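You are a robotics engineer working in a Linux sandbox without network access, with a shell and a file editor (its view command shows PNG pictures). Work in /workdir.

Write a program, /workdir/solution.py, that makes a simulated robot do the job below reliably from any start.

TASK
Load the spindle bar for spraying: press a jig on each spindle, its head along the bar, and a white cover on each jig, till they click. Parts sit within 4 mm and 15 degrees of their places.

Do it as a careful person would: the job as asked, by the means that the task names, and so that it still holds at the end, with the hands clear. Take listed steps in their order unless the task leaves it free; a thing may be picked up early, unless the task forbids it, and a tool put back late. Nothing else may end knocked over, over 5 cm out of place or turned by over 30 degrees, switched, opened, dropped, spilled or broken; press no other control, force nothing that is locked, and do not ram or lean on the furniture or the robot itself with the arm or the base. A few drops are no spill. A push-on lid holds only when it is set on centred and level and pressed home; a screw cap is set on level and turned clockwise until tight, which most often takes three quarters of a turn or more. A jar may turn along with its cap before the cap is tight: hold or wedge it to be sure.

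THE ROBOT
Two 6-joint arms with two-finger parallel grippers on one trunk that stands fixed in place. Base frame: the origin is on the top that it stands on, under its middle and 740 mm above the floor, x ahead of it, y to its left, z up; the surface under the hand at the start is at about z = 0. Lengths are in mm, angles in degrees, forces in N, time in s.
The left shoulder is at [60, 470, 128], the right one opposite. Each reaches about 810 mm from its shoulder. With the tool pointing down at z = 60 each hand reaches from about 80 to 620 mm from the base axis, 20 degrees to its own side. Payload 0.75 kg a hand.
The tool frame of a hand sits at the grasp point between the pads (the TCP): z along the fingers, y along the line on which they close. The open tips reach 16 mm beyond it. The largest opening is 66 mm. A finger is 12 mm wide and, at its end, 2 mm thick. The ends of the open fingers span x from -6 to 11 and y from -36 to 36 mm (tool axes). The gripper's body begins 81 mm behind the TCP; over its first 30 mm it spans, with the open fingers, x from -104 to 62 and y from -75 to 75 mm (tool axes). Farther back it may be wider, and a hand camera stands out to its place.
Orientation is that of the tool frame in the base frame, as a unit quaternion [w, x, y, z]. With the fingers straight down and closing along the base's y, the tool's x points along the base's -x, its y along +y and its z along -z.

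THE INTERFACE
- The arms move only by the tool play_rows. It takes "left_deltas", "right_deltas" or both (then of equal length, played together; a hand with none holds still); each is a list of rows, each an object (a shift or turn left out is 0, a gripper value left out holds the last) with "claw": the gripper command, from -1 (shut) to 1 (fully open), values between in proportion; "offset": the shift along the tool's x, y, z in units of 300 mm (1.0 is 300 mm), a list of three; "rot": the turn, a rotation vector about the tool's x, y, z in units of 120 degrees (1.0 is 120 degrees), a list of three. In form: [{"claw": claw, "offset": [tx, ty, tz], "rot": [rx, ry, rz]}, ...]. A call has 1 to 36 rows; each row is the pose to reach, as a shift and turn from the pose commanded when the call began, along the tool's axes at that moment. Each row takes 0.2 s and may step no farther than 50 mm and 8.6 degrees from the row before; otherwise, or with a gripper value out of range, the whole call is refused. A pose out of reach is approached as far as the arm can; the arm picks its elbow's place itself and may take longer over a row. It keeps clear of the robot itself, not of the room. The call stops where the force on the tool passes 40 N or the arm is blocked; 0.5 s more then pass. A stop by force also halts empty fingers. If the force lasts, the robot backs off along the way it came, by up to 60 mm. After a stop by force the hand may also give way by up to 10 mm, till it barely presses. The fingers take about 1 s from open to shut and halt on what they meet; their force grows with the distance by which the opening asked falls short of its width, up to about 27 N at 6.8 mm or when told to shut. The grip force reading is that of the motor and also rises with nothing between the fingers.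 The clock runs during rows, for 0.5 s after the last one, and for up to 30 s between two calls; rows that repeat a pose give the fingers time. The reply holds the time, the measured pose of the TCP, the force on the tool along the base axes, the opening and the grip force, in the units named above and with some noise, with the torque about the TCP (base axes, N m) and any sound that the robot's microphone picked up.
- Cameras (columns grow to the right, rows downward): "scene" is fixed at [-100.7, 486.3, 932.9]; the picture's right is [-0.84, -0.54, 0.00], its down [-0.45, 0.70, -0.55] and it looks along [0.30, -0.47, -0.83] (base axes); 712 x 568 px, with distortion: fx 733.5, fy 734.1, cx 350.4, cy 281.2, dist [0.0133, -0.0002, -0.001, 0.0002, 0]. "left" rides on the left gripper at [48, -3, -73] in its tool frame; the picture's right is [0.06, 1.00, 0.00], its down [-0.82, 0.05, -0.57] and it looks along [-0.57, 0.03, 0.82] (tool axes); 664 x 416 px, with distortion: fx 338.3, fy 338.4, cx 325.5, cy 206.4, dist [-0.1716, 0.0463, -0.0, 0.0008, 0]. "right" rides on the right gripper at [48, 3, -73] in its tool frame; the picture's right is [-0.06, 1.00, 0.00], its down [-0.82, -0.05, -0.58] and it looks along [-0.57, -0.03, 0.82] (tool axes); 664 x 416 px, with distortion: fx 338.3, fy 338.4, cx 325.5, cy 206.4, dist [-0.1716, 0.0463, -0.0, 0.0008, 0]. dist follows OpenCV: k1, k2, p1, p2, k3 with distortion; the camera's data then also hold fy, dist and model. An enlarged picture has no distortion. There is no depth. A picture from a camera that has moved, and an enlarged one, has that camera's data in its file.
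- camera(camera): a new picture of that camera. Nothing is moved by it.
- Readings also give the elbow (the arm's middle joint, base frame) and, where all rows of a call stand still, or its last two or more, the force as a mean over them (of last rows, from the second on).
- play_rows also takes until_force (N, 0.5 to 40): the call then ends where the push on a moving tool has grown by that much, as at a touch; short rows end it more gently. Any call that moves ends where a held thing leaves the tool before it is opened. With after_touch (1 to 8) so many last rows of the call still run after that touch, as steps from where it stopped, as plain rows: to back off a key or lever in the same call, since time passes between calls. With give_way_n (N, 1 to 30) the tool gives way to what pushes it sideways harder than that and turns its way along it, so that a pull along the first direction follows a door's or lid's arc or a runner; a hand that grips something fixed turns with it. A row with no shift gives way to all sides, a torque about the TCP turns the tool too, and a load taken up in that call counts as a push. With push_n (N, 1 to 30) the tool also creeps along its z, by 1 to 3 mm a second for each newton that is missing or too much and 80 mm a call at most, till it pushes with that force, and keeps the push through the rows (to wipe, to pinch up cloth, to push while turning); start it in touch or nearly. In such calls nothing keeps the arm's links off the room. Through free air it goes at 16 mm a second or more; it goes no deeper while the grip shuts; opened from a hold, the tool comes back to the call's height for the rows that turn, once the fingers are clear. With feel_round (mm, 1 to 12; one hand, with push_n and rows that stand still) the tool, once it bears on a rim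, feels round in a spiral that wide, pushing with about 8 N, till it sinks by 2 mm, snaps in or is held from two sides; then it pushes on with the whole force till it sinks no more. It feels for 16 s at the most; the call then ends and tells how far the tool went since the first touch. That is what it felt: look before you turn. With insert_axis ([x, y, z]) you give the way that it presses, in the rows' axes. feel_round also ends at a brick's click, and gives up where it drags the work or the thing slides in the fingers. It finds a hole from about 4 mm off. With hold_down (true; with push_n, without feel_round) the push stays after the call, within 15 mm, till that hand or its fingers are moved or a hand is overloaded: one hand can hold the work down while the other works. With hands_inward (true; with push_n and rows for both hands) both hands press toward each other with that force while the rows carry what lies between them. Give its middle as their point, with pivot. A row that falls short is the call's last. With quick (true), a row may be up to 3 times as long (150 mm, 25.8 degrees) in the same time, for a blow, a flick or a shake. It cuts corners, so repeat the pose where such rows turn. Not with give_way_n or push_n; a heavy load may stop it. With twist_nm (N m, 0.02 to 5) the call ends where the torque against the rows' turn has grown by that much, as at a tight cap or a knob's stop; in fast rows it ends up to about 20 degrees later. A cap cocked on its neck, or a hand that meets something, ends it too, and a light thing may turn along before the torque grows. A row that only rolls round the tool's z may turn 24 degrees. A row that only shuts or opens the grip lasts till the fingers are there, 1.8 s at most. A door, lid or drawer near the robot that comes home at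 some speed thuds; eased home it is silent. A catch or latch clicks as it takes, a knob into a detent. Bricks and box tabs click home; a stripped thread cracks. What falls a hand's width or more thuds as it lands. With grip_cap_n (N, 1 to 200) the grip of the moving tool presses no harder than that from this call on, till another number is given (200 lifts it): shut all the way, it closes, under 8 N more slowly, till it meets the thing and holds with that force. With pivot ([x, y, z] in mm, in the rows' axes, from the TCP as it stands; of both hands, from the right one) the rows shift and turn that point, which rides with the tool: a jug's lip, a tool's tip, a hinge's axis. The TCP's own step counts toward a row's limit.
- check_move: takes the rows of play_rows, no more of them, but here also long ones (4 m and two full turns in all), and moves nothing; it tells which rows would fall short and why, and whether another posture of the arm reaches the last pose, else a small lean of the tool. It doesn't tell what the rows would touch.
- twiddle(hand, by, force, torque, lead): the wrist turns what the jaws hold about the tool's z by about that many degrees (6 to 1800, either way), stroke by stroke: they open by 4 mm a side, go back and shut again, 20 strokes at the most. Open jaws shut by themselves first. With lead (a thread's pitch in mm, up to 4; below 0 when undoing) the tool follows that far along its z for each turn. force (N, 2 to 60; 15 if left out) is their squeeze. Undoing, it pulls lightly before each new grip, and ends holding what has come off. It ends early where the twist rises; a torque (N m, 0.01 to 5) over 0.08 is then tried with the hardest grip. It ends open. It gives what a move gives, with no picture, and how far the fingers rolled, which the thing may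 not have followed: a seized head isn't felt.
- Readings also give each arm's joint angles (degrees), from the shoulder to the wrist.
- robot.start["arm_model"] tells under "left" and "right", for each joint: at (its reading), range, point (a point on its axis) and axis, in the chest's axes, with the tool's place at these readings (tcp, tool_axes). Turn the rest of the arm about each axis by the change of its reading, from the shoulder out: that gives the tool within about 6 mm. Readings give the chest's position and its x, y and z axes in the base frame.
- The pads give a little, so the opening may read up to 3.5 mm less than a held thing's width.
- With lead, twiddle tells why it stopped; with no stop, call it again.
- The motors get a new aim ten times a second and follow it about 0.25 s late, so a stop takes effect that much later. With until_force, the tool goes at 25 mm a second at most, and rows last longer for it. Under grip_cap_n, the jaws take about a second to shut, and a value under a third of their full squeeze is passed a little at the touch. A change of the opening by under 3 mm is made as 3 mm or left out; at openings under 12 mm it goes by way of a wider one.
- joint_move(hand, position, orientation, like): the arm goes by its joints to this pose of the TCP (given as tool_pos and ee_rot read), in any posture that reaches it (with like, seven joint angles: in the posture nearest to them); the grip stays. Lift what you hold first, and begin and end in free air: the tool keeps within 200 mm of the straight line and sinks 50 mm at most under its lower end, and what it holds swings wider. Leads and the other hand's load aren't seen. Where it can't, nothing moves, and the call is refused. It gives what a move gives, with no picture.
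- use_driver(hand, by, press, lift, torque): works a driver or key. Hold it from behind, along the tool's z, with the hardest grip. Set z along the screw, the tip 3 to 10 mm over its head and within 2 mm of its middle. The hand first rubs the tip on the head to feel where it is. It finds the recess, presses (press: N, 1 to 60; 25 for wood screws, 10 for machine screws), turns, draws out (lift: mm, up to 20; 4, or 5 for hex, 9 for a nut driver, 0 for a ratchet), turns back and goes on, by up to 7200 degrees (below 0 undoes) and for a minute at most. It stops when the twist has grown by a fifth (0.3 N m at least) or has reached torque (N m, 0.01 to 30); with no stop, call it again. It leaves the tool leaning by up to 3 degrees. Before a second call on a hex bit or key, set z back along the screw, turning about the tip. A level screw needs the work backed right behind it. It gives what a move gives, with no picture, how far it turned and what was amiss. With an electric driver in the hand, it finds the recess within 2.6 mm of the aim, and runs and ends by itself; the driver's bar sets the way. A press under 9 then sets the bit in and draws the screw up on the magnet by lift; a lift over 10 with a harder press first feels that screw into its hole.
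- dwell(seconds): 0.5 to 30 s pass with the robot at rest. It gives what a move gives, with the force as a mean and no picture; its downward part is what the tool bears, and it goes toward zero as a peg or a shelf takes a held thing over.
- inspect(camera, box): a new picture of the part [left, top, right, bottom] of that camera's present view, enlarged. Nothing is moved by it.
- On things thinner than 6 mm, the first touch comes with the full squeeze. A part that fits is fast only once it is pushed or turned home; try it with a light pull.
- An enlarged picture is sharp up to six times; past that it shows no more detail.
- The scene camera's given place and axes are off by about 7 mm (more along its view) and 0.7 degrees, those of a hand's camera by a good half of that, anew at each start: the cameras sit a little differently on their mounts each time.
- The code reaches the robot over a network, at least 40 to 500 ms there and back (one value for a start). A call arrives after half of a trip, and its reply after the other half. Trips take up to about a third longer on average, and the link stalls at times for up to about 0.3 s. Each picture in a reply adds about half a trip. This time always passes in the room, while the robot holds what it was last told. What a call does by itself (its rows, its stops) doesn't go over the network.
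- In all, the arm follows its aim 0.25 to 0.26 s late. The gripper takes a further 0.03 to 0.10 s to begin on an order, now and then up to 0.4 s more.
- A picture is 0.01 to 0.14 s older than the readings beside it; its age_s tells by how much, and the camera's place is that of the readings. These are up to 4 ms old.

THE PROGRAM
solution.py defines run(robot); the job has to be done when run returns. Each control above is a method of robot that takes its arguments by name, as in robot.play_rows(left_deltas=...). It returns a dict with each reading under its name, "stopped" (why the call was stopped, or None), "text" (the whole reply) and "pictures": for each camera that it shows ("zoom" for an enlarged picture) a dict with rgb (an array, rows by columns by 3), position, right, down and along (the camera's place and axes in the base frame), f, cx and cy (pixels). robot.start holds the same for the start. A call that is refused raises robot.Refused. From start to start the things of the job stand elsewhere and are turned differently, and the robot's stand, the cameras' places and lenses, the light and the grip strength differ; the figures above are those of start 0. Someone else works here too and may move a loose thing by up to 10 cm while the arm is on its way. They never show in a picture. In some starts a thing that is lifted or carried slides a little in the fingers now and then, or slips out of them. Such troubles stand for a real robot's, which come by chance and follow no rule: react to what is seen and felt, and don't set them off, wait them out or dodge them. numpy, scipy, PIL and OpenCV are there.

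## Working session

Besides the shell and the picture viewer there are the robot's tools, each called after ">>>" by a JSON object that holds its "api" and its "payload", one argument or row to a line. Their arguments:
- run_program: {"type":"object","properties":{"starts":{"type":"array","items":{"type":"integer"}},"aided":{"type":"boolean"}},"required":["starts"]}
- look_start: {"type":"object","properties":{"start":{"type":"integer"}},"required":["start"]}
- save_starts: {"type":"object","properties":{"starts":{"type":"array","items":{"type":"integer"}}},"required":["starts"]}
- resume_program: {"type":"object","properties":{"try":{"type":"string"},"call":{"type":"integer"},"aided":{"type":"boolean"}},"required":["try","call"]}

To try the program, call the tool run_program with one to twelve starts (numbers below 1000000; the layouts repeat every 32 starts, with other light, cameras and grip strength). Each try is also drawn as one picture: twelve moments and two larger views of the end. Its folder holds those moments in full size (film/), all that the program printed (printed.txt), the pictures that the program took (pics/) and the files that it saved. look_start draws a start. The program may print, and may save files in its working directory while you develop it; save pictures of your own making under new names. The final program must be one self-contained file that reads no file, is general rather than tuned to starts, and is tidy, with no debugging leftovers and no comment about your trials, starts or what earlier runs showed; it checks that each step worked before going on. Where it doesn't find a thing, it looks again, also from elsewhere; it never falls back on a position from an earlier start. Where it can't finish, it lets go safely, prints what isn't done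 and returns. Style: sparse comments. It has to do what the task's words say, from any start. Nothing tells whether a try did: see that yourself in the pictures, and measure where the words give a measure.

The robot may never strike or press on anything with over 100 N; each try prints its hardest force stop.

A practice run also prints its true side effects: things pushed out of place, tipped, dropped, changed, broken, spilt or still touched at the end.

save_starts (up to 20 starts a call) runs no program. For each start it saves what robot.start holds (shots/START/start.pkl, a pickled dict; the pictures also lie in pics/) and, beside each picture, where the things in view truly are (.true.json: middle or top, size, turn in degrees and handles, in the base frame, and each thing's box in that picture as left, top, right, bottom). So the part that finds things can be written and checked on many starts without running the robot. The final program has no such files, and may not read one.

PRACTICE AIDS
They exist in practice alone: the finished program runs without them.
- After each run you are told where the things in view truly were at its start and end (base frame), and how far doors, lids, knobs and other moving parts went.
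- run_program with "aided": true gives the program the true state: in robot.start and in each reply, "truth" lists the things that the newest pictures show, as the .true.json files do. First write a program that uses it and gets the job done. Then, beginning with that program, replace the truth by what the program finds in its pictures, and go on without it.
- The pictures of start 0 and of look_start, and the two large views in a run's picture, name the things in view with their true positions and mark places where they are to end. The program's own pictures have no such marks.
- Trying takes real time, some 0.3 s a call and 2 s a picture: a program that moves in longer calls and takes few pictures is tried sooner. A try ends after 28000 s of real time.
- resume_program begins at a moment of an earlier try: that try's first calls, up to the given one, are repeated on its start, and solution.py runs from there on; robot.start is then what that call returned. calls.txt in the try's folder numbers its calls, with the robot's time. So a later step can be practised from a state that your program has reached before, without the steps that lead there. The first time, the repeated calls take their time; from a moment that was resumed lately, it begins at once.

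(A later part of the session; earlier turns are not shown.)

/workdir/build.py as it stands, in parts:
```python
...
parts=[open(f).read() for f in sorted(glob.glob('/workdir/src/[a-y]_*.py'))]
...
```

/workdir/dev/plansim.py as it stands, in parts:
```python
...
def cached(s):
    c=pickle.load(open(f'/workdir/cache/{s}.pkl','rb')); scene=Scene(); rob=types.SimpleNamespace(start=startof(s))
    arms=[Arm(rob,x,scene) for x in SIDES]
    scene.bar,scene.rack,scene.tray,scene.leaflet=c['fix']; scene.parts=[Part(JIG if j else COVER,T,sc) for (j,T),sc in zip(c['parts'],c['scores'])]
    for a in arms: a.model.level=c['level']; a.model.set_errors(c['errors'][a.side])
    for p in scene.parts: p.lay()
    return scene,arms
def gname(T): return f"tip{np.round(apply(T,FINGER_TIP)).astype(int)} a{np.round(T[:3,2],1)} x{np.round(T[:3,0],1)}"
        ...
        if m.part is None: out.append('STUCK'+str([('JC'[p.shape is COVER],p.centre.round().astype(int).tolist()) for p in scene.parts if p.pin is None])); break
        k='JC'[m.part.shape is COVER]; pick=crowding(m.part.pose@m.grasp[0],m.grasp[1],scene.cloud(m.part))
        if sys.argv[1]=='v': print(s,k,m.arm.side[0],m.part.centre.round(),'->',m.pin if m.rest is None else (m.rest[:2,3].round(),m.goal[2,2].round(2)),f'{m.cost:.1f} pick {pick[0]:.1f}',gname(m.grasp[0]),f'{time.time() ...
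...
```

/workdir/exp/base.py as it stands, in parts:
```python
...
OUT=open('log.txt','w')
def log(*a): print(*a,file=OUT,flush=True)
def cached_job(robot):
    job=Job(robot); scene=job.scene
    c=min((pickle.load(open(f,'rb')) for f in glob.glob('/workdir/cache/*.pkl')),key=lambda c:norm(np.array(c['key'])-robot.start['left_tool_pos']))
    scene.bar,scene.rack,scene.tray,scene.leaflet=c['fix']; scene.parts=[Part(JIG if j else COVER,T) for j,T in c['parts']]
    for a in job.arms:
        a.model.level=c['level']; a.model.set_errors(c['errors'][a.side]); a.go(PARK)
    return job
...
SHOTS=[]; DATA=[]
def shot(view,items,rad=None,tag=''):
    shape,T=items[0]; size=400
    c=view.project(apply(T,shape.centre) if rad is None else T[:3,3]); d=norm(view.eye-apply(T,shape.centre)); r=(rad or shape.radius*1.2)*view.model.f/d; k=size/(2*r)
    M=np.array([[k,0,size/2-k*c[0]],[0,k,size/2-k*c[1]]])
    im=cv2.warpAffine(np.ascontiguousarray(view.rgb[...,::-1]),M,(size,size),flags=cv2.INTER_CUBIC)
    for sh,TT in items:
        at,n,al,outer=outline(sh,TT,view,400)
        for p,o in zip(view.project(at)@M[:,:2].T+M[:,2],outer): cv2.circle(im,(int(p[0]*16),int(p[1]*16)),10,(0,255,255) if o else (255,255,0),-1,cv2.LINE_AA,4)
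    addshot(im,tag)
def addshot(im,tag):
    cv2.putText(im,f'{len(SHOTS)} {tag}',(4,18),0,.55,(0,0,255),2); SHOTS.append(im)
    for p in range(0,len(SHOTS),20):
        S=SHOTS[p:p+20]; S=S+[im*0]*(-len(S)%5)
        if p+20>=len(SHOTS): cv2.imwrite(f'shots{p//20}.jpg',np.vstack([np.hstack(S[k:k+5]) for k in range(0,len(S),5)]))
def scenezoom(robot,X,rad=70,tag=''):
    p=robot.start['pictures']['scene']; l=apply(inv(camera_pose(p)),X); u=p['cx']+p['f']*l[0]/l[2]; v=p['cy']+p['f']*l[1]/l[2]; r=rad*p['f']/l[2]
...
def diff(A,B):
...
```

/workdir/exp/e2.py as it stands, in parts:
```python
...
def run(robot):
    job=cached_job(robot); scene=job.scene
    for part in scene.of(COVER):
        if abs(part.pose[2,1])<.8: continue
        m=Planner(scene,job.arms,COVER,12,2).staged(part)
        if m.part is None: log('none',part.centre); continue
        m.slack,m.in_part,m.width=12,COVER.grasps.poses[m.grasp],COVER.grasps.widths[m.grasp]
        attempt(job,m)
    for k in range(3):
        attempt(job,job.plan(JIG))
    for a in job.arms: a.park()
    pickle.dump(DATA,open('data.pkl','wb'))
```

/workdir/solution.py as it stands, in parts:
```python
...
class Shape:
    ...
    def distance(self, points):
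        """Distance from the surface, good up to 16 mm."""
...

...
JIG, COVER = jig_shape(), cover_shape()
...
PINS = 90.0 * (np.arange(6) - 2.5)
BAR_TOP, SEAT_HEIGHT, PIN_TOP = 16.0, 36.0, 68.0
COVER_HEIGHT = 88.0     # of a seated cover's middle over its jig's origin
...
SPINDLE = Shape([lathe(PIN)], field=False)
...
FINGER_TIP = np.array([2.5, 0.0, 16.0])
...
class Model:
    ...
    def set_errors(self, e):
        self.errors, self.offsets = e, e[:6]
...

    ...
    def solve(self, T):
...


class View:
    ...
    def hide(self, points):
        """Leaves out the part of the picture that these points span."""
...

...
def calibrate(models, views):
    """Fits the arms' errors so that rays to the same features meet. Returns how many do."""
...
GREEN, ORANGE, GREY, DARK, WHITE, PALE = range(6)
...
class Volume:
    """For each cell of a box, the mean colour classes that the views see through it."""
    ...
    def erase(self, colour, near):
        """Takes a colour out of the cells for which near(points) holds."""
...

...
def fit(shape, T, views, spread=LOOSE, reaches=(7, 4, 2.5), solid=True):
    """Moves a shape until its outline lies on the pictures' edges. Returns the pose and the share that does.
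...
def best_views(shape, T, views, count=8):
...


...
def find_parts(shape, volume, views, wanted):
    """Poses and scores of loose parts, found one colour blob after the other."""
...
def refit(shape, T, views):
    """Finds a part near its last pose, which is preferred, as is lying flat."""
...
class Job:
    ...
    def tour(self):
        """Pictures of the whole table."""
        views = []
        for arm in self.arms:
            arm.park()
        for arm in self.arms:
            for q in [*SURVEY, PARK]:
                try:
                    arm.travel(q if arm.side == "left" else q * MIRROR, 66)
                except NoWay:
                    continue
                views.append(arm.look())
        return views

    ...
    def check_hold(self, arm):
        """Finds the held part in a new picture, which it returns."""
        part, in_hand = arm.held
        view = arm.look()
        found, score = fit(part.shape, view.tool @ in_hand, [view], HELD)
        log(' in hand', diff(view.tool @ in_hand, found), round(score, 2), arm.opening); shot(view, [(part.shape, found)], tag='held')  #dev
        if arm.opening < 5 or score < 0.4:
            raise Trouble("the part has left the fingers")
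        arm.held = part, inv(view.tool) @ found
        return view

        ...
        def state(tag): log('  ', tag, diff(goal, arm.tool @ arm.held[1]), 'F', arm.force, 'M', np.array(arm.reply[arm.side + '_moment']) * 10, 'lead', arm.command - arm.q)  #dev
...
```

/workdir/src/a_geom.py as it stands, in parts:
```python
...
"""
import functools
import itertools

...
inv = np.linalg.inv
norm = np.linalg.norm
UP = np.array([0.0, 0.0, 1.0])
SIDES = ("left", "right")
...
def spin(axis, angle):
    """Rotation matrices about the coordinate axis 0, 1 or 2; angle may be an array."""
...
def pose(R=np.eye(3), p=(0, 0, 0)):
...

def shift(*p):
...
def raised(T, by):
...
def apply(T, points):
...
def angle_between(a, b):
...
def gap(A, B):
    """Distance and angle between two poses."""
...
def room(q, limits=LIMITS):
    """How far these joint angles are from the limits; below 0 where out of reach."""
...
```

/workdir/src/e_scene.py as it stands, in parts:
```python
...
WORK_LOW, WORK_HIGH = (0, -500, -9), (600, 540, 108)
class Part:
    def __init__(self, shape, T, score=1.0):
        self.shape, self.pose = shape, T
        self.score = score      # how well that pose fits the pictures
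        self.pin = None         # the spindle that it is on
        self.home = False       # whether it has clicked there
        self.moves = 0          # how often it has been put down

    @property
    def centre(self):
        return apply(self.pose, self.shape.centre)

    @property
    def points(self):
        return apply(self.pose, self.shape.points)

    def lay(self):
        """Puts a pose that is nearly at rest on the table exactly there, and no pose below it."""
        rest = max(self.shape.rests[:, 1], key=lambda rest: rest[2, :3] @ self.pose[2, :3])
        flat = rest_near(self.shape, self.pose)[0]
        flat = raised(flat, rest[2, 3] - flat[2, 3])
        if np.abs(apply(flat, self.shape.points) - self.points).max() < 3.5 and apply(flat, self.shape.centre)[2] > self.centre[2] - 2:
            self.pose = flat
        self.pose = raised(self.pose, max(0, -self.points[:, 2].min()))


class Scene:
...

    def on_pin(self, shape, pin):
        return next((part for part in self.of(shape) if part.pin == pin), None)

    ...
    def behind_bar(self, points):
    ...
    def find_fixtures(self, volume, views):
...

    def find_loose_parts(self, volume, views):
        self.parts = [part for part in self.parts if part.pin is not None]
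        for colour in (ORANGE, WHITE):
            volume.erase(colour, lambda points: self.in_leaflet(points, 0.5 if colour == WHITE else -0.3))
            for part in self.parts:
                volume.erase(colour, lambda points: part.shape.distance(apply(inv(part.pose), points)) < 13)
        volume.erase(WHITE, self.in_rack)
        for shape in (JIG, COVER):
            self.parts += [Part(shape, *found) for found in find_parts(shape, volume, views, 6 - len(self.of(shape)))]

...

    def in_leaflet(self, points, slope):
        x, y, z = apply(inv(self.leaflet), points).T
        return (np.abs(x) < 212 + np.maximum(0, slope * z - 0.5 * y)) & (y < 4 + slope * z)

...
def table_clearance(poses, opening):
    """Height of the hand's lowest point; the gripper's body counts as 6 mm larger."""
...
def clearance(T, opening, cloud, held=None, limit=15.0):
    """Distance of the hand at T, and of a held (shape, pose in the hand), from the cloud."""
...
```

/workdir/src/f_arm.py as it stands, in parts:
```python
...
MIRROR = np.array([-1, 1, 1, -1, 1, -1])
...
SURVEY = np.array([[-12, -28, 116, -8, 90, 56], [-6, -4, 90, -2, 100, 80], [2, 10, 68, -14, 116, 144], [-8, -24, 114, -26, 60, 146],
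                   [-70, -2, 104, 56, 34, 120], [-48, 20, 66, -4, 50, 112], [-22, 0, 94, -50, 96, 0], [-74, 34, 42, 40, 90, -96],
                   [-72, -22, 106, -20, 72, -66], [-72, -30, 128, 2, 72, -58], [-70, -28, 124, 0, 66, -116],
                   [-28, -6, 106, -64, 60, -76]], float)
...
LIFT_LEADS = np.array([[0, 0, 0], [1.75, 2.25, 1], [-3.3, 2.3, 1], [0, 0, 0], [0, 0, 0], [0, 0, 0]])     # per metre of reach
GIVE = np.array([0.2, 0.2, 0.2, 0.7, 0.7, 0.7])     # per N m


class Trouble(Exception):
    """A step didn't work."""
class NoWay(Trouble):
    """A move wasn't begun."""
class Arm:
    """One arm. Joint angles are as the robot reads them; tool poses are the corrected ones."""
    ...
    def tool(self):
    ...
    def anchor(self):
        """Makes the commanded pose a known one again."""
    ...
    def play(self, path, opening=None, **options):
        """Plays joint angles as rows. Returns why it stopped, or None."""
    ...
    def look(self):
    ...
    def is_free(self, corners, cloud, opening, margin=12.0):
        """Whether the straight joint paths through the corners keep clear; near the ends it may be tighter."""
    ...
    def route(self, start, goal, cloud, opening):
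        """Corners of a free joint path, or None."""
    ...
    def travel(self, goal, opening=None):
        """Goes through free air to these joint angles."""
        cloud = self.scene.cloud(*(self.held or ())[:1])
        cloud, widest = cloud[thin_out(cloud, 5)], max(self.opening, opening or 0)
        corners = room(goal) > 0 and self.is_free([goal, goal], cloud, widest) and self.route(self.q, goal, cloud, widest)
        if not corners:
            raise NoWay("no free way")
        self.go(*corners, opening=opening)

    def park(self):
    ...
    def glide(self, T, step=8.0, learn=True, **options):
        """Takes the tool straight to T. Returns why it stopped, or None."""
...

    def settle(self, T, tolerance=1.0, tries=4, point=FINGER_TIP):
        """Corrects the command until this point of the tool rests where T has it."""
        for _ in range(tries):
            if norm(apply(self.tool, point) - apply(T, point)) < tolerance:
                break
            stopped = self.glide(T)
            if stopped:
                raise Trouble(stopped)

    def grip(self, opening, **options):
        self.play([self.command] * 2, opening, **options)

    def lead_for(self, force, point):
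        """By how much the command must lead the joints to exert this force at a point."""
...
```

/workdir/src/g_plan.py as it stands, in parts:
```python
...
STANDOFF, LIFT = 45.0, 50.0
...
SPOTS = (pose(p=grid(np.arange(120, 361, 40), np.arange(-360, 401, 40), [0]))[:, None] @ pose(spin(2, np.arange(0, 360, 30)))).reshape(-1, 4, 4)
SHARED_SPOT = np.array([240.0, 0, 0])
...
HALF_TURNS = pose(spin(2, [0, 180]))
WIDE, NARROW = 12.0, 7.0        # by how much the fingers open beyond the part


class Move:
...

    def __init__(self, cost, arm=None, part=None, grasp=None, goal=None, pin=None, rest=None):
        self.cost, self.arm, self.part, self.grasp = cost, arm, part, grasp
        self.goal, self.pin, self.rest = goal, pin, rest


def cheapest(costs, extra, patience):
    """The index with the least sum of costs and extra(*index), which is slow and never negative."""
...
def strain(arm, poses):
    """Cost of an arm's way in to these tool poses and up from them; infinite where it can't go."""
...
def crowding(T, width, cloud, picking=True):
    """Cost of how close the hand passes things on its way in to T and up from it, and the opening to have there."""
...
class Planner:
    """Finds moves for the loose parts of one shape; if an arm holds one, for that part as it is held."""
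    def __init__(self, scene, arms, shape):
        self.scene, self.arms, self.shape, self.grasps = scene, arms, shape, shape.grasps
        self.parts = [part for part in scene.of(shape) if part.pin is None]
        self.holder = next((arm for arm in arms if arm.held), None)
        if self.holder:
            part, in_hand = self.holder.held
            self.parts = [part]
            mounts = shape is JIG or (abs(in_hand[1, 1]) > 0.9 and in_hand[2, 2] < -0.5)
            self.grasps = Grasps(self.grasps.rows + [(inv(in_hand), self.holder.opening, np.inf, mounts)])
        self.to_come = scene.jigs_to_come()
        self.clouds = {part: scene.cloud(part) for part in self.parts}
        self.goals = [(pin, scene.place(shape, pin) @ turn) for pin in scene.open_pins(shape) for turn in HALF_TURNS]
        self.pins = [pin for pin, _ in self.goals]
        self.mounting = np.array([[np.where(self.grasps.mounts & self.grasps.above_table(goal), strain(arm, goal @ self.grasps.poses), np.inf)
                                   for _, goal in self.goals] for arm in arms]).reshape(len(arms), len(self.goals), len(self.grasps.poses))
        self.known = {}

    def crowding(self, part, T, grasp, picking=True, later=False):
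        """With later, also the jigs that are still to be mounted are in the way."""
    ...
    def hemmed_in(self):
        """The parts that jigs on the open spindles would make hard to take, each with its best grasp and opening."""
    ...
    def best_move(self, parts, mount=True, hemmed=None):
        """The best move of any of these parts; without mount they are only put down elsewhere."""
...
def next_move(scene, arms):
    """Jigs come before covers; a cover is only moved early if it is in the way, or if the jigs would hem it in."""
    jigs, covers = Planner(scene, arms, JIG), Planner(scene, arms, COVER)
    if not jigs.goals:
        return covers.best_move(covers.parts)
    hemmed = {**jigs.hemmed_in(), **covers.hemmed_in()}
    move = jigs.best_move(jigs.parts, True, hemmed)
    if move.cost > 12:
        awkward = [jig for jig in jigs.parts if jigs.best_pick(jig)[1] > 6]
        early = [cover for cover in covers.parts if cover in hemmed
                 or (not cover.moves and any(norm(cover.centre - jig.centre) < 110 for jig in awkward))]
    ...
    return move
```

```bash
cd /workdir && cat > src/h_job.py <<'E'


# ---------------------------------------------------------------- the job

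HELD = (4, 4, 4, 3, 3, 3)
SEATED = (3, 3, 20, 2, 2, 6)
JIG.entry, COVER.entry = PIN_TOP - SEAT_HEIGHT, 100 + 15.8 - COVER_HEIGHT     # where, over its place, a part first meets
JIG.name, COVER.name = "jig", "cover"


class Lost(Trouble):
    """Things aren't where they were seen."""


def displacement(shape, A, B):
    return norm(apply(A, shape.points) - apply(B, shape.points), axis=1).max()


class Job:
    def __init__(self, robot):
        self.scene = Scene()
        self.arms = [Arm(robot, side, self.scene) for side in SIDES]
        self.random = np.random.default_rng(0)
        self.surveyed = False       # whether nothing has been touched since the last survey

    def tour(self, scatter):
        """Pictures of the whole table."""
        views = []
        for arm in self.arms:
            arm.park()
        for arm in self.arms:
            for q in SURVEY:
                q = q + self.random.normal(0, scatter * np.array([5, 2, 3, 5, 4, 12]))
                with contextlib.suppress(NoWay):
                    arm.travel(q if arm.side == "left" else q * MIRROR, 66)
                    views.append(arm.look())
            arm.park()
            views.append(arm.look())
        return views

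    def survey(self):
        first = self.scene.bar is None
        views = self.tour(0 if first else 1)
        if first:
            calibrate([arm.model for arm in self.arms], views)
        self.scene.read(views)
        if first:
            level = self.scene.level()
            for arm in self.arms:
                arm.model.level = level
                arm.model.set_errors(arm.model.errors)
        for part in self.scene.loose:
            part.lay()
        self.surveyed = True
        log('SURVEY', len(views), ' '.join(f"{p.shape.name[0]}{p.centre.round().astype(int).tolist() if p.pin is None else p.pin}{p.score:.2f}" for p in self.scene.parts))  #dev

    def examine(self, move, opening):
        """Looks at the part from aside and from the way in. Returns whether the move still fits it."""
        arm, part = move.arm, move.part
        T = part.pose @ move.in_part
        views = []
        for roll in sorted((-90, 90, -55, 55), key=lambda roll: abs(arm.model.solve(T)[5] - roll) - 3 * abs(roll)):
            with contextlib.suppress(NoWay):
                arm.travel(arm.model.solve(T @ pose(spin(2, roll), (0, 0, -STANDOFF - 35))), 66)
                views.append(arm.look())
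                break
        arm.travel(arm.model.solve(T @ shift(0, 0, -STANDOFF)), opening)
        views.append(arm.look())
        found, score = refit(part.shape, part.pose, views)
        moved = displacement(part.shape, part.pose, found)
        log(' examine', len(views), diff(part.pose, found), round(score, 2)); [shot(v, [(part.shape, found)], tag='pre') for v in views]  #dev
        if score < (0.42 if moved < 6 else 0.5):
            raise Lost(f"a {part.shape.name} isn't where it was")
        part.pose, part.score = found, max(score, part.score)
        return moved < 6

    def pick_up(self, move):
        arm, part = move.arm, move.part
        T = part.pose @ move.in_part
        self.surveyed = False
        for back in (14, 0):
            arm.reach(T @ shift(0, 0, -back), until_force=15)
            arm.settle(T @ shift(0, 0, -back))
        before = diff(T, arm.tool), arm.force  #dev
        arm.grip(0)
        log(' grasp', *before, 'opening', arm.opening, move.width, diff(T, arm.tool), arm.force)  #dev
        if not -6 < arm.opening - move.width < 4:
            raise Lost(f"the fingers didn't close on a {part.shape.name}")
        arm.held = part, inv(arm.tool) @ part.pose
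        arm.reach(raised(arm.tool, LIFT))
        self.check_hold(arm)

    def check_hold(self, arm):
        """Finds the held part in a new picture, which it returns."""
        part, in_hand = arm.held
        view = arm.look()
        found, score = fit(part.shape, view.tool @ in_hand, [view], HELD)
        first = score  #dev
        if score < 0.5:
            for turn, slide in itertools.product((0, -15, 15, -35, 35), (0, -8, 8)):
                slip = pose(spin(1, turn), FINGER_TIP * 0.6 + [slide, 0, 0]) @ shift(-0.6 * FINGER_TIP)
                other, other_score = fit(part.shape, view.tool @ slip @ in_hand, [view])
                if other_score - 0.12 > score:
                    found, score = other, other_score - 0.12
        log(' in hand', diff(view.tool @ in_hand, found), round(first, 2), round(score, 2), arm.opening); shot(view, [(part.shape, found)], tag='held')  #dev
        if arm.opening < 5:
            raise Lost(f"a {part.shape.name} has left the fingers")
        if score > 0.3:
            arm.held = part, inv(view.tool) @ found
        return view

    def deliver(self, arm, move=None):
        """Brings the held part to its goal, which is chosen anew if the part lies otherwise in the hand than planned."""
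        part = arm.held[0]
        for _ in range(4):
            if move is None or displacement(part.shape, arm.held[1], inv(move.in_part)) > 6:
                part.pose = arm.tool @ arm.held[1]
                move = next_move(self.scene, self.arms)
                if move.part is None:
                    raise NoWay(f"no place for a {part.shape.name} as it is held")
                log(' REPLAN', move.pin if move.rest is None else (move.rest[:2, 3], move.goal[2, :3]), round(move.cost, 1))  #dev
            arm.travel(arm.model.solve(raised(move.goal, LIFT + 5) @ inv(arm.held[1])))
            self.check_hold(arm)
            if displacement(part.shape, arm.held[1], inv(move.in_part)) <= 6:
                break
        if move.pin is None:
            self.put_down(move)
        else:
            self.mount(move)

    def put_down(self, move):
        arm, part = move.arm, move.part
        T = move.goal @ inv(arm.held[1])
        T = raised(T, max(0, 1 - table_clearance(T, arm.opening)))
        for up in (10, 0):
            arm.reach(raised(T, up))
            arm.settle(raised(T, up), tries=2)
        log(' down', diff(T, arm.tool), arm.force, round(table_clearance(arm.tool, arm.opening), 1), round(apply(arm.tool @ arm.held[1], part.shape.points)[:, 2].min(), 1))  #dev
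        arm.held, part.pose, part.moves = None, move.rest, part.moves + 1
        width = arm.opening
        # The fingers part in steps, so that a tipped part sinks back on the lower one.
        for wider in (7, 16, 26) if abs(T[2, 1]) > 0.4 or gap(move.goal, move.rest)[1] > 5 else (WIDE,):
            arm.grip(width + wider)
            if table_clearance(T, width + wider) < 0.5:
                arm.reach(raised(T, 0.5 - table_clearance(T, width + wider)), learn=False)
        arm.reach(arm.tool @ shift(0, 0, -STANDOFF))

    def aim(self, move):
        """The goal as a picture from right above it shows it."""
        arm = move.arm
        view = self.check_hold(arm)
        if move.part.shape is COVER:
            return move.goal
        view.hide(apply(view.tool @ arm.held[1], JIG.points[JIG.points[:, 2] < 40]))
        T = self.scene.bar @ shift(PINS[move.pin], 0, 0)
        found, score = fit(SPINDLE, T, [view], (0.1, 0.1, 0.1, 1.5, 1.5, 0.5), (4, 2.5))
        log(' target', diff(T, found)[:3], round(score, 2))  #dev
        return shift((found - T)[:3, 3] * [1, 1, 0] * (score > 0.5)) @ move.goal

    def thread(self, move):
        """Lowers the held part over what it goes on; where it sits up on that, it tries round about."""
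        arm, entry = move.arm, move.part.shape.entry
        for miss in [(0, 0), (0, 0), (2.5, 0), (-2.5, 0), (0, 2.5), (0, -2.5), (3.5, 3.5), (-3.5, -3.5), (3.5, -3.5), (-3.5, 3.5)]:
            arm.reach(raised(move.goal, entry + 10) @ inv(arm.held[1]))
            goal = shift(*miss, 0) @ self.aim(move)
            T = goal @ inv(arm.held[1])
            arm.reach(raised(T, entry + 5))
            arm.settle(raised(T, entry + 5), point=arm.held[1][:3, 3])
            state(arm, goal, 'above')  #dev
            for height in (entry + 1, entry - 3, entry - 11):
                arm.reach(raised(T, height), learn=height > entry)
            state(arm, goal, 'in')  #dev
            if arm.tool[2, 3] < T[2, 3] + entry - 6.5:
                return T
        arm.reach(raised(T, LIFT))
        raise Trouble(f"a {move.part.shape.name} doesn't go on")

    @staticmethod
    def push(arm, point, most):
        """Pushes straight down on a point, harder and harder, till it clicks."""
        command, start = arm.command, arm.tool[2, 3]
        for force in range(4, most + 1, 4):
            if arm.clicked or arm.force[2] > most - 2 or arm.tool[2, 3] < start - 9:
                break
            if arm.play([command + arm.lead_for(-force * UP, point)] * 3):
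                break
            log('   F', force, arm.force, round(arm.tool[2, 3] - start, 1))  #dev
        arm.anchor()

    def mount(self, move):
        arm, part = move.arm, move.part
        T = self.thread(move)
        arm.clicked = False
        for height in (10, 3, 0):
            if arm.glide(raised(T, height), learn=False):
                break
        state(arm, move.goal, 'down')  #dev
        self.push(arm, (arm.tool @ arm.held[1])[:3, 3], 32)
        state(arm, move.goal, 'pushed')  #dev
        opening = crowding(arm.tool, arm.opening, self.scene.cloud(part), False)[1]
        arm.held, part.pose, part.pin = None, move.goal, move.pin
        arm.grip(opening + 2)
        arm.reach(arm.tool @ shift(0, 0, -STANDOFF), learn=False)
        part.home = arm.clicked
        self.check_seat(part, [arm.look()])

    def check_seat(self, part, views):
        found, part.score = fit(part.shape, part.pose, views, SEATED)
        log(' seat', part.home, diff(part.pose, found), round(part.score, 2)); shot(views[0], [(part.shape, found)], tag='after')  #dev
        if not part.home and part.score < 0.35:
            raise Lost(f"a {part.shape.name} hasn't stayed on")

    def press_home(self, part):
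        """Presses on a part's crown with the fingertips."""
        part.presses += 1
        crown = apply(part.pose, [0, 0, part.shape.high[2]])
        poses = np.array([pose(part.pose[:3, :3] @ spin(2, yaw) @ spin(1, 180 + lean), crown)
                          @ shift(-FINGER_TIP - [4 * np.sign(lean), 0, 0]) for yaw in (90, -90) for lean in range(-40, 41, 10)])
        cloud = self.scene.cloud(part)
        costs = np.array([strain(arm, poses) + angle_between(poses[:, :3, 2], -UP) / 20 for arm in self.arms])
        index, _ = cheapest(costs, lambda _, k: crowding(poses[k], 20, cloud)[0], 40)
        if index is None:
            raise NoWay(f"no way to press a {part.shape.name}")
        arm, T = self.use(self.arms[index[0]]), poses[index[1]]
        arm.travel(arm.model.solve(raised(T, 40)), 30)
        arm.reach(raised(T, 12))
        arm.settle(raised(T, 12))
        arm.clicked, self.surveyed = False, False
        arm.glide(T, learn=False)
        self.push(arm, crown, 36)
        arm.reach(raised(T, 40), learn=False)
        part.home = arm.clicked
        self.check_seat(part, [arm.look()])

    def use(self, arm):
        for other in self.arms:
            if other is not arm:
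                other.park()
        return arm

    def carry_out(self, move):
        arm, part = self.use(move.arm), move.part
        opening = crowding(part.pose @ move.in_part, move.width, self.scene.cloud(part))[1]
        log('MOVE', arm.side, part.shape.name, part.centre, move.pin if move.rest is None else (move.rest[:2, 3], move.goal[2, :3]), round(move.cost, 1), gname(move.in_part), opening, arm.reply['clock'])  #dev
        try:
            if not self.examine(move, opening):
                return
        except NoWay:
            self.scene.failed.append(part.pose @ move.in_part)
            raise
        self.scene.failed.append(part.pose @ move.in_part)
        self.pick_up(move)
        self.scene.failed.pop()
        self.deliver(arm, move)

    def step(self):
        """Does the next thing. Returns whether there was one."""
        holder = next((arm for arm in self.arms if arm.held), None)
        proud = [part for part in self.scene.parts if part.pin is not None and not part.home and part.presses < 2]
        if holder:
            self.deliver(holder)
        elif proud:
            self.press_home(proud[0])
        else:
            move = next_move(self.scene, self.arms)
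            if move.part is None:
                return False
            self.carry_out(move)
        return True

    def free_hands(self, keep):
        """After trouble: takes the hands out into free air. What they hold is put down unless they keep it."""
        for arm in self.arms:
            if arm.held:
                arm.grip(0)
                if arm.opening < 5:
                    arm.held = None
            with contextlib.suppress(Trouble):
                if arm.held and not keep:
                    self.set_aside(arm)
            arm.back_out()

    def set_aside(self, arm):
        """Puts the held part down on free table, whichever way up it is."""
        part, in_hand = arm.held
        cloud = self.scene.cloud(part)
        poses = (SPOTS[:, None] @ pose(spin(1, [180, 150, 210]) @ spin(2, 0))).reshape(-1, 4, 4)
        lowest = np.minimum(apply(poses @ in_hand, part.shape.points[::9])[..., 2].min(1), table_clearance(poses, arm.opening + WIDE))
        poses[:, 2, 3] += 1.5 - lowest
        costs = strain(arm, poses) + poses[:, 2, 3] / 10 + norm(poses[:, :3, 3] - SHARED_SPOT, axis=1) / 100
        index, _ = cheapest(costs, lambda k: 3 * (25 - clearance(poses[k], 50, cloud, (part.shape, in_hand), 15) - 10), 600)
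        T = poses[index]
        arm.travel(arm.model.solve(raised(T, LIFT)))
        arm.glide(T, until_force=12)
        arm.grip(arm.opening + WIDE)
        arm.held = None

    def missing(self):
        """What isn't done."""
        return [f"{shape.name} on spindle {pin + 1}" for shape in (JIG, COVER) for pin in range(6)
                if not getattr(self.scene.on_pin(shape, pin), "home", False)]

    def work(self):
        troubles, idle, must_look = 0, 0, True
        for _ in range(120):
            try:
                if must_look and not any(arm.held for arm in self.arms):
                    self.survey()
                    must_look = False
                if self.step():
                    idle = 0
                    continue
                idle += 1
                if idle > 3 or (self.surveyed and not self.missing()):
                    return
                must_look = True
            except (Trouble, self.arms[0].robot.Refused) as trouble:
                print("Trouble:", trouble)
                log('TROUBLE', type(trouble).__name__, trouble)  #dev
                troubles += 1
                if troubles > 20:
                    return
                self.free_hands(keep=troubles % 3 > 0)
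                must_look |= not isinstance(trouble, NoWay) or troubles % 3 == 0


def run(robot):
    job = Job(robot)
    try:
        job.work()
    finally:
        job.free_hands(keep=False)
        for arm in job.arms:
            with contextlib.suppress(Trouble):
                arm.park()
    missing = job.missing()
    print("Not done: " + ", ".join(missing) if missing else "All six jigs and covers are home.")
E
python - <<'E'
s=open('/workdir/src/a_geom.py').read()
s=s.replace("import functools\n","import contextlib\nimport functools\n")
open('/workdir/src/a_geom.py','w').write(s)

s=open('/workdir/src/f_arm.py').read()
old=s[s.index("    def settle("):s.index("    def grip(")]
new='''    def reach(self, T, **options):
        stopped = self.glide(T, **options)
        if stopped:
            raise Trouble(stopped)

    def settle(self, T, tolerance=1.0, tries=5, point=FINGER_TIP):
        """Corrects the command until this point of the tool rests where T has it."""
        for _ in range(tries):
            if norm(apply(self.tool, point) - apply(T, point)) < tolerance:
                break
            self.reach(T)

    def back_out(self):
        """Goes from among things into free air; empty fingers open first."""
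        cloud = self.scene.cloud(*(self.held or ())[:1])
        if not self.anchored:
            self.anchor()
        if not self.held and self.opening < 60:
            self.grip(self.opening + WIDE)
        if apply(self.tool, FINGER_TIP)[2] > 190:
            return
        ways = [raised(self.tool, up) @ shift(0, 0, -back) for up, back in ((0, 45), (30, 35), (60, 0), (0, 20))]
        for T in sorted(ways, key=lambda T: -min(6, clearance(T, self.opening, cloud)))[::1]:
            if not (self.held and T[2, 3] < self.tool[2, 3] + 50):
                with contextlib.suppress(NoWay):
                    self.glide(T, learn=False)
                    break

'''
s=s.replace(old,new)
s=s.replace("corners = room(goal) > 0 and self.is_free([goal, goal], cloud, widest) and self.route(self.q, goal, cloud, widest)",
"corners = room(goal) > 0 and clearance(self.model.tool(goal), widest, cloud) > -2 and self.route(self.q, goal, cloud, widest)")
open('/workdir/src/f_arm.py','w').write(s)

s=open('/workdir/src/e_scene.py').read()
s=s.replace("        self.moves = 0          # how often it has been put down\n","        self.moves = 0          # how often it has been put down\n        self.presses = 0        # and pressed on\n")
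s=s.replace('''    def on_pin(self''','''    @property
    def loose(self):
        return [part for part in self.parts if part.pin is None]

    def on_pin(self''')
old=s[s.index("    def find_loose_parts("):s.index("    def in_leaflet(")]
new='''    def check_mounted(self, views):
        """Scores the topmost part on each spindle; one that stands proud isn't home."""
        for pin in range(6):
            part = self.on_pin(COVER, pin) or self.on_pin(JIG, pin)
            near = part and best_views(part.shape, part.pose, views, 10)
            if near:
                found, part.score = fit(part.shape, part.pose, near, (4, 4, 15, 3, 3, 6))
                log('  mounted', part.shape.name, pin, diff(part.pose, found), round(part.score, 2))  #dev
                if part.score > 0.45 and found[2, 3] > part.pose[2, 3] + 4:
                    part.home = False

    def find_loose_parts(self, volume, views):
        mounted = [part for part in self.parts if part.pin is not None]
        for colour in (ORANGE, WHITE):
            volume.erase(colour, lambda points: self.in_leaflet(points, 0.5 if colour == WHITE else -0.3))
            for part in mounted:
                volume.erase(colour, lambda points: part.shape.distance(apply(inv(part.pose), points)) < 13)
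        volume.erase(WHITE, self.in_rack)
        self.parts = []
        for shape in (JIG, COVER):
            known = [part for part in mounted if part.shape is shape]
            sure = [part for part in known if part.score > 0.35]
            found = [Part(shape, *found) for found in find_parts(shape, volume, views, 6 - len(sure))]
            self.parts += sure + sorted(found + [part for part in known if part not in sure],
                                        key=lambda part: -(0.45 if part.home else part.score))[:6 - len(sure)]

    def read(self, views):
        """Finds the fixtures and all parts."""
        volume = Volume(views, WORK_LOW, WORK_HIGH)
        self.find_fixtures(volume, views)
        self.check_mounted(views)
        self.find_loose_parts(volume, views)

'''
s=s.replace(old,new)
open('/workdir/src/e_scene.py','w').write(s)

s=open('/workdir/src/g_plan.py').read()
s=s.replace("WIDE, NARROW = 12.0, 7.0        # by how much the fingers open beyond the part\n","")
s=s.replace("""        self.cost, self.arm, self.part, self.grasp = cost, arm, part, grasp
""","""        self.cost, self.arm, self.part = cost, arm, part
        self.in_part, self.width = grasp[:2]
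""").replace("grasp=None, goal=None","grasp=(None, None), goal=None")
s=s.replace("""    jigs, covers = Planner(scene, arms, JIG), Planner(scene, arms, COVER)
    if not jigs.goals:
        return covers.best_move(covers.parts)
    hemmed = {**jigs.hemmed_in(), **covers.hemmed_in()}
""","""    jigs, covers = Planner(scene, arms, JIG), Planner(scene, arms, COVER)
    if covers.holder or not jigs.goals:
        return covers.best_move(covers.parts, not jigs.goals)
    hemmed = {**jigs.hemmed_in(), **covers.hemmed_in()}
""").replace("    if move.cost > 12:","    if move.cost > 12 and not jigs.holder:")
s=s.replace("next((arm for arm in arms if arm.held), None)","next((arm for arm in arms if arm.held and arm.held[0].shape is shape), None)")
s=s.replace("""        for part in self.parts:
            if len(self.to_come) and self.scene.behind_bar(part.centre) > -200:""","""        for part in self.parts:
            if len(self.to_come) and not self.holder and self.scene.behind_bar(part.centre) > -200:""")
open('/workdir/src/g_plan.py','w').write(s)
s=open('/workdir/src/f_arm.py').read()
s=s.replace("GIVE = np.array([0.2, 0.2, 0.2, 0.7, 0.7, 0.7])     # per N m\n","GIVE = np.array([0.2, 0.2, 0.2, 0.7, 0.7, 0.7])     # per N m\nWIDE, NARROW = 12.0, 7.0        # by how much the fingers open beyond a part\n")
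open('/workdir/src/f_arm.py','w').write(s)
s=open('/workdir/dev/plansim.py').read()
s=s.replace("m.grasp[0]","m.in_part").replace("m.grasp[1]","m.width")
open('/workdir/dev/plansim.py','w').write(s)
s=open('/workdir/exp/base.py').read()
s=s.replace("scene.parts=[Part(JIG if j else COVER,T) for j,T in c['parts']]","scene.parts=[Part(JIG if j else COVER,T,sc) for (j,T),sc in zip(c['parts'],c['scores'])]\n    for p in scene.parts: p.lay()")
s=s.replace("    for p in range(0,len(SHOTS),20):\n        S=SHOTS[p:p+20]; S=S+[im*0]*(-len(S)%5)\n        if p+20>=len(SHOTS): cv2.imwrite(f'shots{p//20}.jpg',np.vstack([np.hstack(S[k:k+5]) for k in range(0,len(S),5)]))\n","    cv2.imwrite(f'shot{len(SHOTS)-1:03d}.jpg',im); SHOTS[-1]=None\n")
s=s.replace("    addshot(im,tag)\ndef addshot","    addshot(im,tag); OUT.write(f'[{len(SHOTS)-1}]')\ndef addshot")
s+="def state(arm,goal,tag): log('  ',tag,diff(goal,arm.tool@arm.held[1]),'F',arm.force)\n"
open('/workdir/exp/base.py','w').write(s)
E
python build.py exp/base.py && python -c "
import os; os.chdir('/tmp'); exec(open('/workdir/solution.py').read())"
```

```text
1739 lines
```

>>> {"api": "run_program", "payload": {
  "starts": [0,2,3,7]
}}

```text
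start 0: the program ran to its end; ended at 1374 s after 873 calls; force stops 0; side effects: none; picture: runs/018_start0/film.png
truly, at the start (base frame, mm): clean jig middle [356.0, 349.0, 8.0], turned -166.0 degrees; clean jig middle [158.0, 91.0, 8.0], turned 85.0 degrees; clean jig middle [346.0, -5.0, 8.0], turned -139.0 degrees; clean jig middle [191.0, 247.0, 8.0], turned -73.0 degrees; clean jig middle [265.0, 39.0, 12.0], turned -38.0 degrees; clean jig middle [346.0, 251.0, 8.0], turned 162.0 degrees; bare cover middle [109.0, -10.0, 12.0], turned -165.0 degrees; bare cover middle [375.0, 125.0, 12.0], turned 85.0 degrees; bare cover middle [185.0, -16.0, 12.0], turned -99.0 degrees; bare cover middle [396.0, -305.0, 12.0], turned 118.0 degrees; bare cover middle [182.0, -264.0, 12.0], turned 116.0 degrees; bare cover middle [243.0, -161.0, 20.0], turned -90.0 degrees; supply blister tray middle [285.0, -120.0, 8.0], turned -90.0 degrees; leaflet middle [587.0, 70.0, 133.0], turned -87.0 degrees
truly, at the end (base frame, mm): clean jig middle [435.0, -85.0, 86.0], turned 88.0 degrees; clean jig middle [435.0, -175.0, 86.0], turned 91.0 degrees; clean jig middle [435.0, 185.0, 86.0], turned 88.0 degrees; clean jig middle [435.0, 95.0, 86.0], turned 88.0 degrees; clean jig middle [435.0, 5.0, 86.0], turned 89.0 degrees; clean jig middle [435.0, 275.0, 86.0], turned 89.0 degrees; bare cover middle [435.0, 275.0, 124.0], turned 90.0 degrees; bare cover middle [435.0, 5.0, 124.0], turned 89.0 degrees; bare cover middle [435.0, 95.0, 124.0], turned 89.0 degrees; bare cover middle [435.0, -85.0, 124.0], turned 90.0 degrees; bare cover middle [435.0, 185.0, 124.0], turned -91.0 degrees; bare cover middle [435.0, -175.0, 124.0], turned 90.0 degrees
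Trouble: a jig isn't where it was
All six jigs and covers are home.

start 2: the program ran to its end; ended at 1673 s after 1108 calls; force stops 0; side effects: none; picture: runs/018_start2/film.png
truly, at the start (base frame, mm): clean jig middle [434.0, 204.0, 30.0], turned -95.0 degrees; clean jig middle [441.0, 358.0, 50.0], turned -149.0 degrees; clean jig middle [376.0, 35.0, 8.0], turned -162.0 degrees; clean jig middle [189.0, 19.0, 8.0], turned -26.0 degrees; clean jig middle [142.0, 289.0, 8.0], turned 62.0 degrees; clean jig middle [375.0, 124.0, 15.0], turned 134.0 degrees; bare cover middle [162.0, 57.0, 12.0], turned -122.0 degrees; bare cover middle [177.0, -88.0, 12.0], turned -101.0 degrees; bare cover middle [285.0, 12.0, 12.0], turned 94.0 degrees; bare cover middle [335.0, -194.0, 20.0], turned -86.0 degrees; bare cover middle [219.0, -227.0, 12.0], turned 84.0 degrees; bare cover middle [293.0, -197.0, 20.0], turned -86.0 degrees; supply blister tray middle [332.0, -153.0, 8.0], turned -86.0 degrees; leaflet middle [588.0, 62.0, 133.0], turned -86.0 degrees
truly, at the end (base frame, mm): clean jig middle [435.0, -175.0, 86.0], turned -88.0 degrees; clean jig middle [435.0, -85.0, 86.0], turned 92.0 degrees; clean jig middle [435.0, 95.0, 86.0], turned 89.0 degrees; clean jig middle [435.0, 5.0, 86.0], turned 90.0 degrees; clean jig middle [435.0, 185.0, 86.0], turned 90.0 degrees; clean jig middle [435.0, 275.0, 86.0], turned 90.0 degrees; bare cover middle [435.0, 5.0, 124.0], turned 90.0 degrees; bare cover middle [435.0, 275.0, 124.0], turned 90.0 degrees; bare cover middle [435.0, 95.0, 124.0], turned -90.0 degrees; bare cover middle [435.0, -175.0, 124.0], turned 90.0 degrees; bare cover middle [435.0, 185.0, 124.0], turned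 90.0 degrees; bare cover middle [435.0, -85.0, 124.0], turned 92.0 degrees
Trouble: no free way
Trouble: no place for a jig as it is held
Trouble: no place for a jig as it is held
Trouble: the fingers didn't close on a cover
Trouble: the fingers didn't close on a cover
All six jigs and covers are home.

start 3: the program ran to its end; ended at 1482 s after 919 calls; force stops 0; side effects: none; picture: runs/018_start3/film.png
truly, at the start (base frame, mm): clean jig middle [257.0, 323.0, 8.0], turned 77.0 degrees; clean jig middle [302.0, 439.0, 8.0], turned 35.0 degrees; clean jig middle [138.0, 328.0, 8.0], turned 26.0 degrees; clean jig middle [124.0, 159.0, 8.0], turned 4.0 degrees; clean jig middle [335.0, 173.0, 8.0], turned -16.0 degrees; clean jig middle [187.0, 74.0, 8.0], turned -147.0 degrees; bare cover middle [272.0, -297.0, 12.0], turned 100.0 degrees; bare cover middle [97.0, -31.0, 12.0], turned 104.0 degrees; bare cover middle [192.0, -279.0, 12.0], turned -171.0 degrees; bare cover middle [340.0, -325.0, 12.0], turned 64.0 degrees; bare cover middle [46.0, -137.0, 12.0], turned -61.0 degrees; bare cover middle [202.0, -44.0, 12.0], turned 95.0 degrees; supply blister tray middle [235.0, -170.0, 8.0], turned -90.0 degrees; leaflet middle [566.0, -70.0, 133.0], turned -90.0 degrees
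truly, at the end (base frame, mm): clean jig middle [385.0, -225.0, 86.0], turned 90.0 degrees; clean jig middle [385.0, 45.0, 86.0], turned 90.0 degrees; clean jig middle [385.0, 225.0, 86.0], turned 90.0 degrees; clean jig middle [385.0, -45.0, 86.0], turned 91.0 degrees; clean jig middle [385.0, 135.0, 86.0], turned 90.0 degrees; clean jig middle [385.0, -135.0, 86.0], turned 91.0 degrees; bare cover middle [385.0, -45.0, 124.0], turned 90.0 degrees; bare cover middle [385.0, 225.0, 124.0], turned 90.0 degrees; bare cover middle [385.0, 45.0, 124.0], turned 90.0 degrees; bare cover middle [385.0, -135.0, 124.0], turned 90.0 degrees; bare cover middle [385.0, -225.0, 124.0], turned -90.0 degrees; bare cover middle [385.0, 135.0, 124.0], turned 90.0 degrees; scrap tray middle [350.0, 750.0, 15.0], turned -90.0 degrees
Trouble: a jig isn't where it was
Trouble: no free way
Trouble: the fingers didn't close on a cover
All six jigs and covers are home.

start 7: the program ran to its end; ended at 1251 s after 781 calls; force stops 0; side effects: none; picture: runs/018_start7/film.png
truly, at the start (base frame, mm): clean jig middle [252.0, 311.0, 8.0], turned -179.0 degrees; clean jig middle [192.0, 26.0, 8.0], turned -161.0 degrees; clean jig middle [126.0, -130.0, 9.0], turned -136.0 degrees; clean jig middle [389.0, 317.0, 8.0], turned 110.0 degrees; clean jig middle [281.0, 375.0, 8.0], turned 68.0 degrees; clean jig middle [134.0, 197.0, 8.0], turned 38.0 degrees; bare cover middle [224.0, 206.0, 12.0], turned 107.0 degrees; bare cover middle [268.0, -376.0, 12.0], turned 86.0 degrees; bare cover middle [373.0, 14.0, 12.0], turned -67.0 degrees; bare cover middle [421.0, -324.0, 12.0], turned 62.0 degrees; bare cover middle [299.0, -8.0, 15.0], turned 127.0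 degrees; bare cover middle [148.0, -167.0, 12.0], turned -4.0 degrees; supply blister tray middle [285.0, -170.0, 8.0], turned -90.0 degrees; leaflet middle [563.0, -56.0, 133.0], turned -90.0 degrees
truly, at the end (base frame, mm): clean jig middle [435.0, 45.0, 86.0], turned 87.0 degrees; clean jig middle [435.0, -135.0, 86.0], turned 92.0 degrees; clean jig middle [435.0, -45.0, 86.0], turned 91.0 degrees; clean jig middle [435.0, 135.0, 86.0], turned 89.0 degrees; clean jig middle [435.0, 225.0, 86.0], turned 89.0 degrees; clean jig middle [435.0, -225.0, 86.0], turned 92.0 degrees; bare cover middle [435.0, 225.0, 124.0], turned -90.0 degrees; bare cover middle [435.0, -135.0, 124.0], turned 91.0 degrees; bare cover middle [435.0, 135.0, 124.0], turned 90.0 degrees; bare cover middle [435.0, -45.0, 124.0], turned 91.0 degrees; bare cover middle [435.0, 45.0, 124.0], turned -92.0 degrees; bare cover middle [435.0, -225.0, 124.0], turned -90.0 degrees; supply blister tray middle [285.0, -170.0, 8.0], turned -90.0 degrees; scrap tray middle [400.0, 750.0, 15.0], turned -90.0 degrees
Trouble: a jig isn't where it was
All six jigs and covers are home.
```

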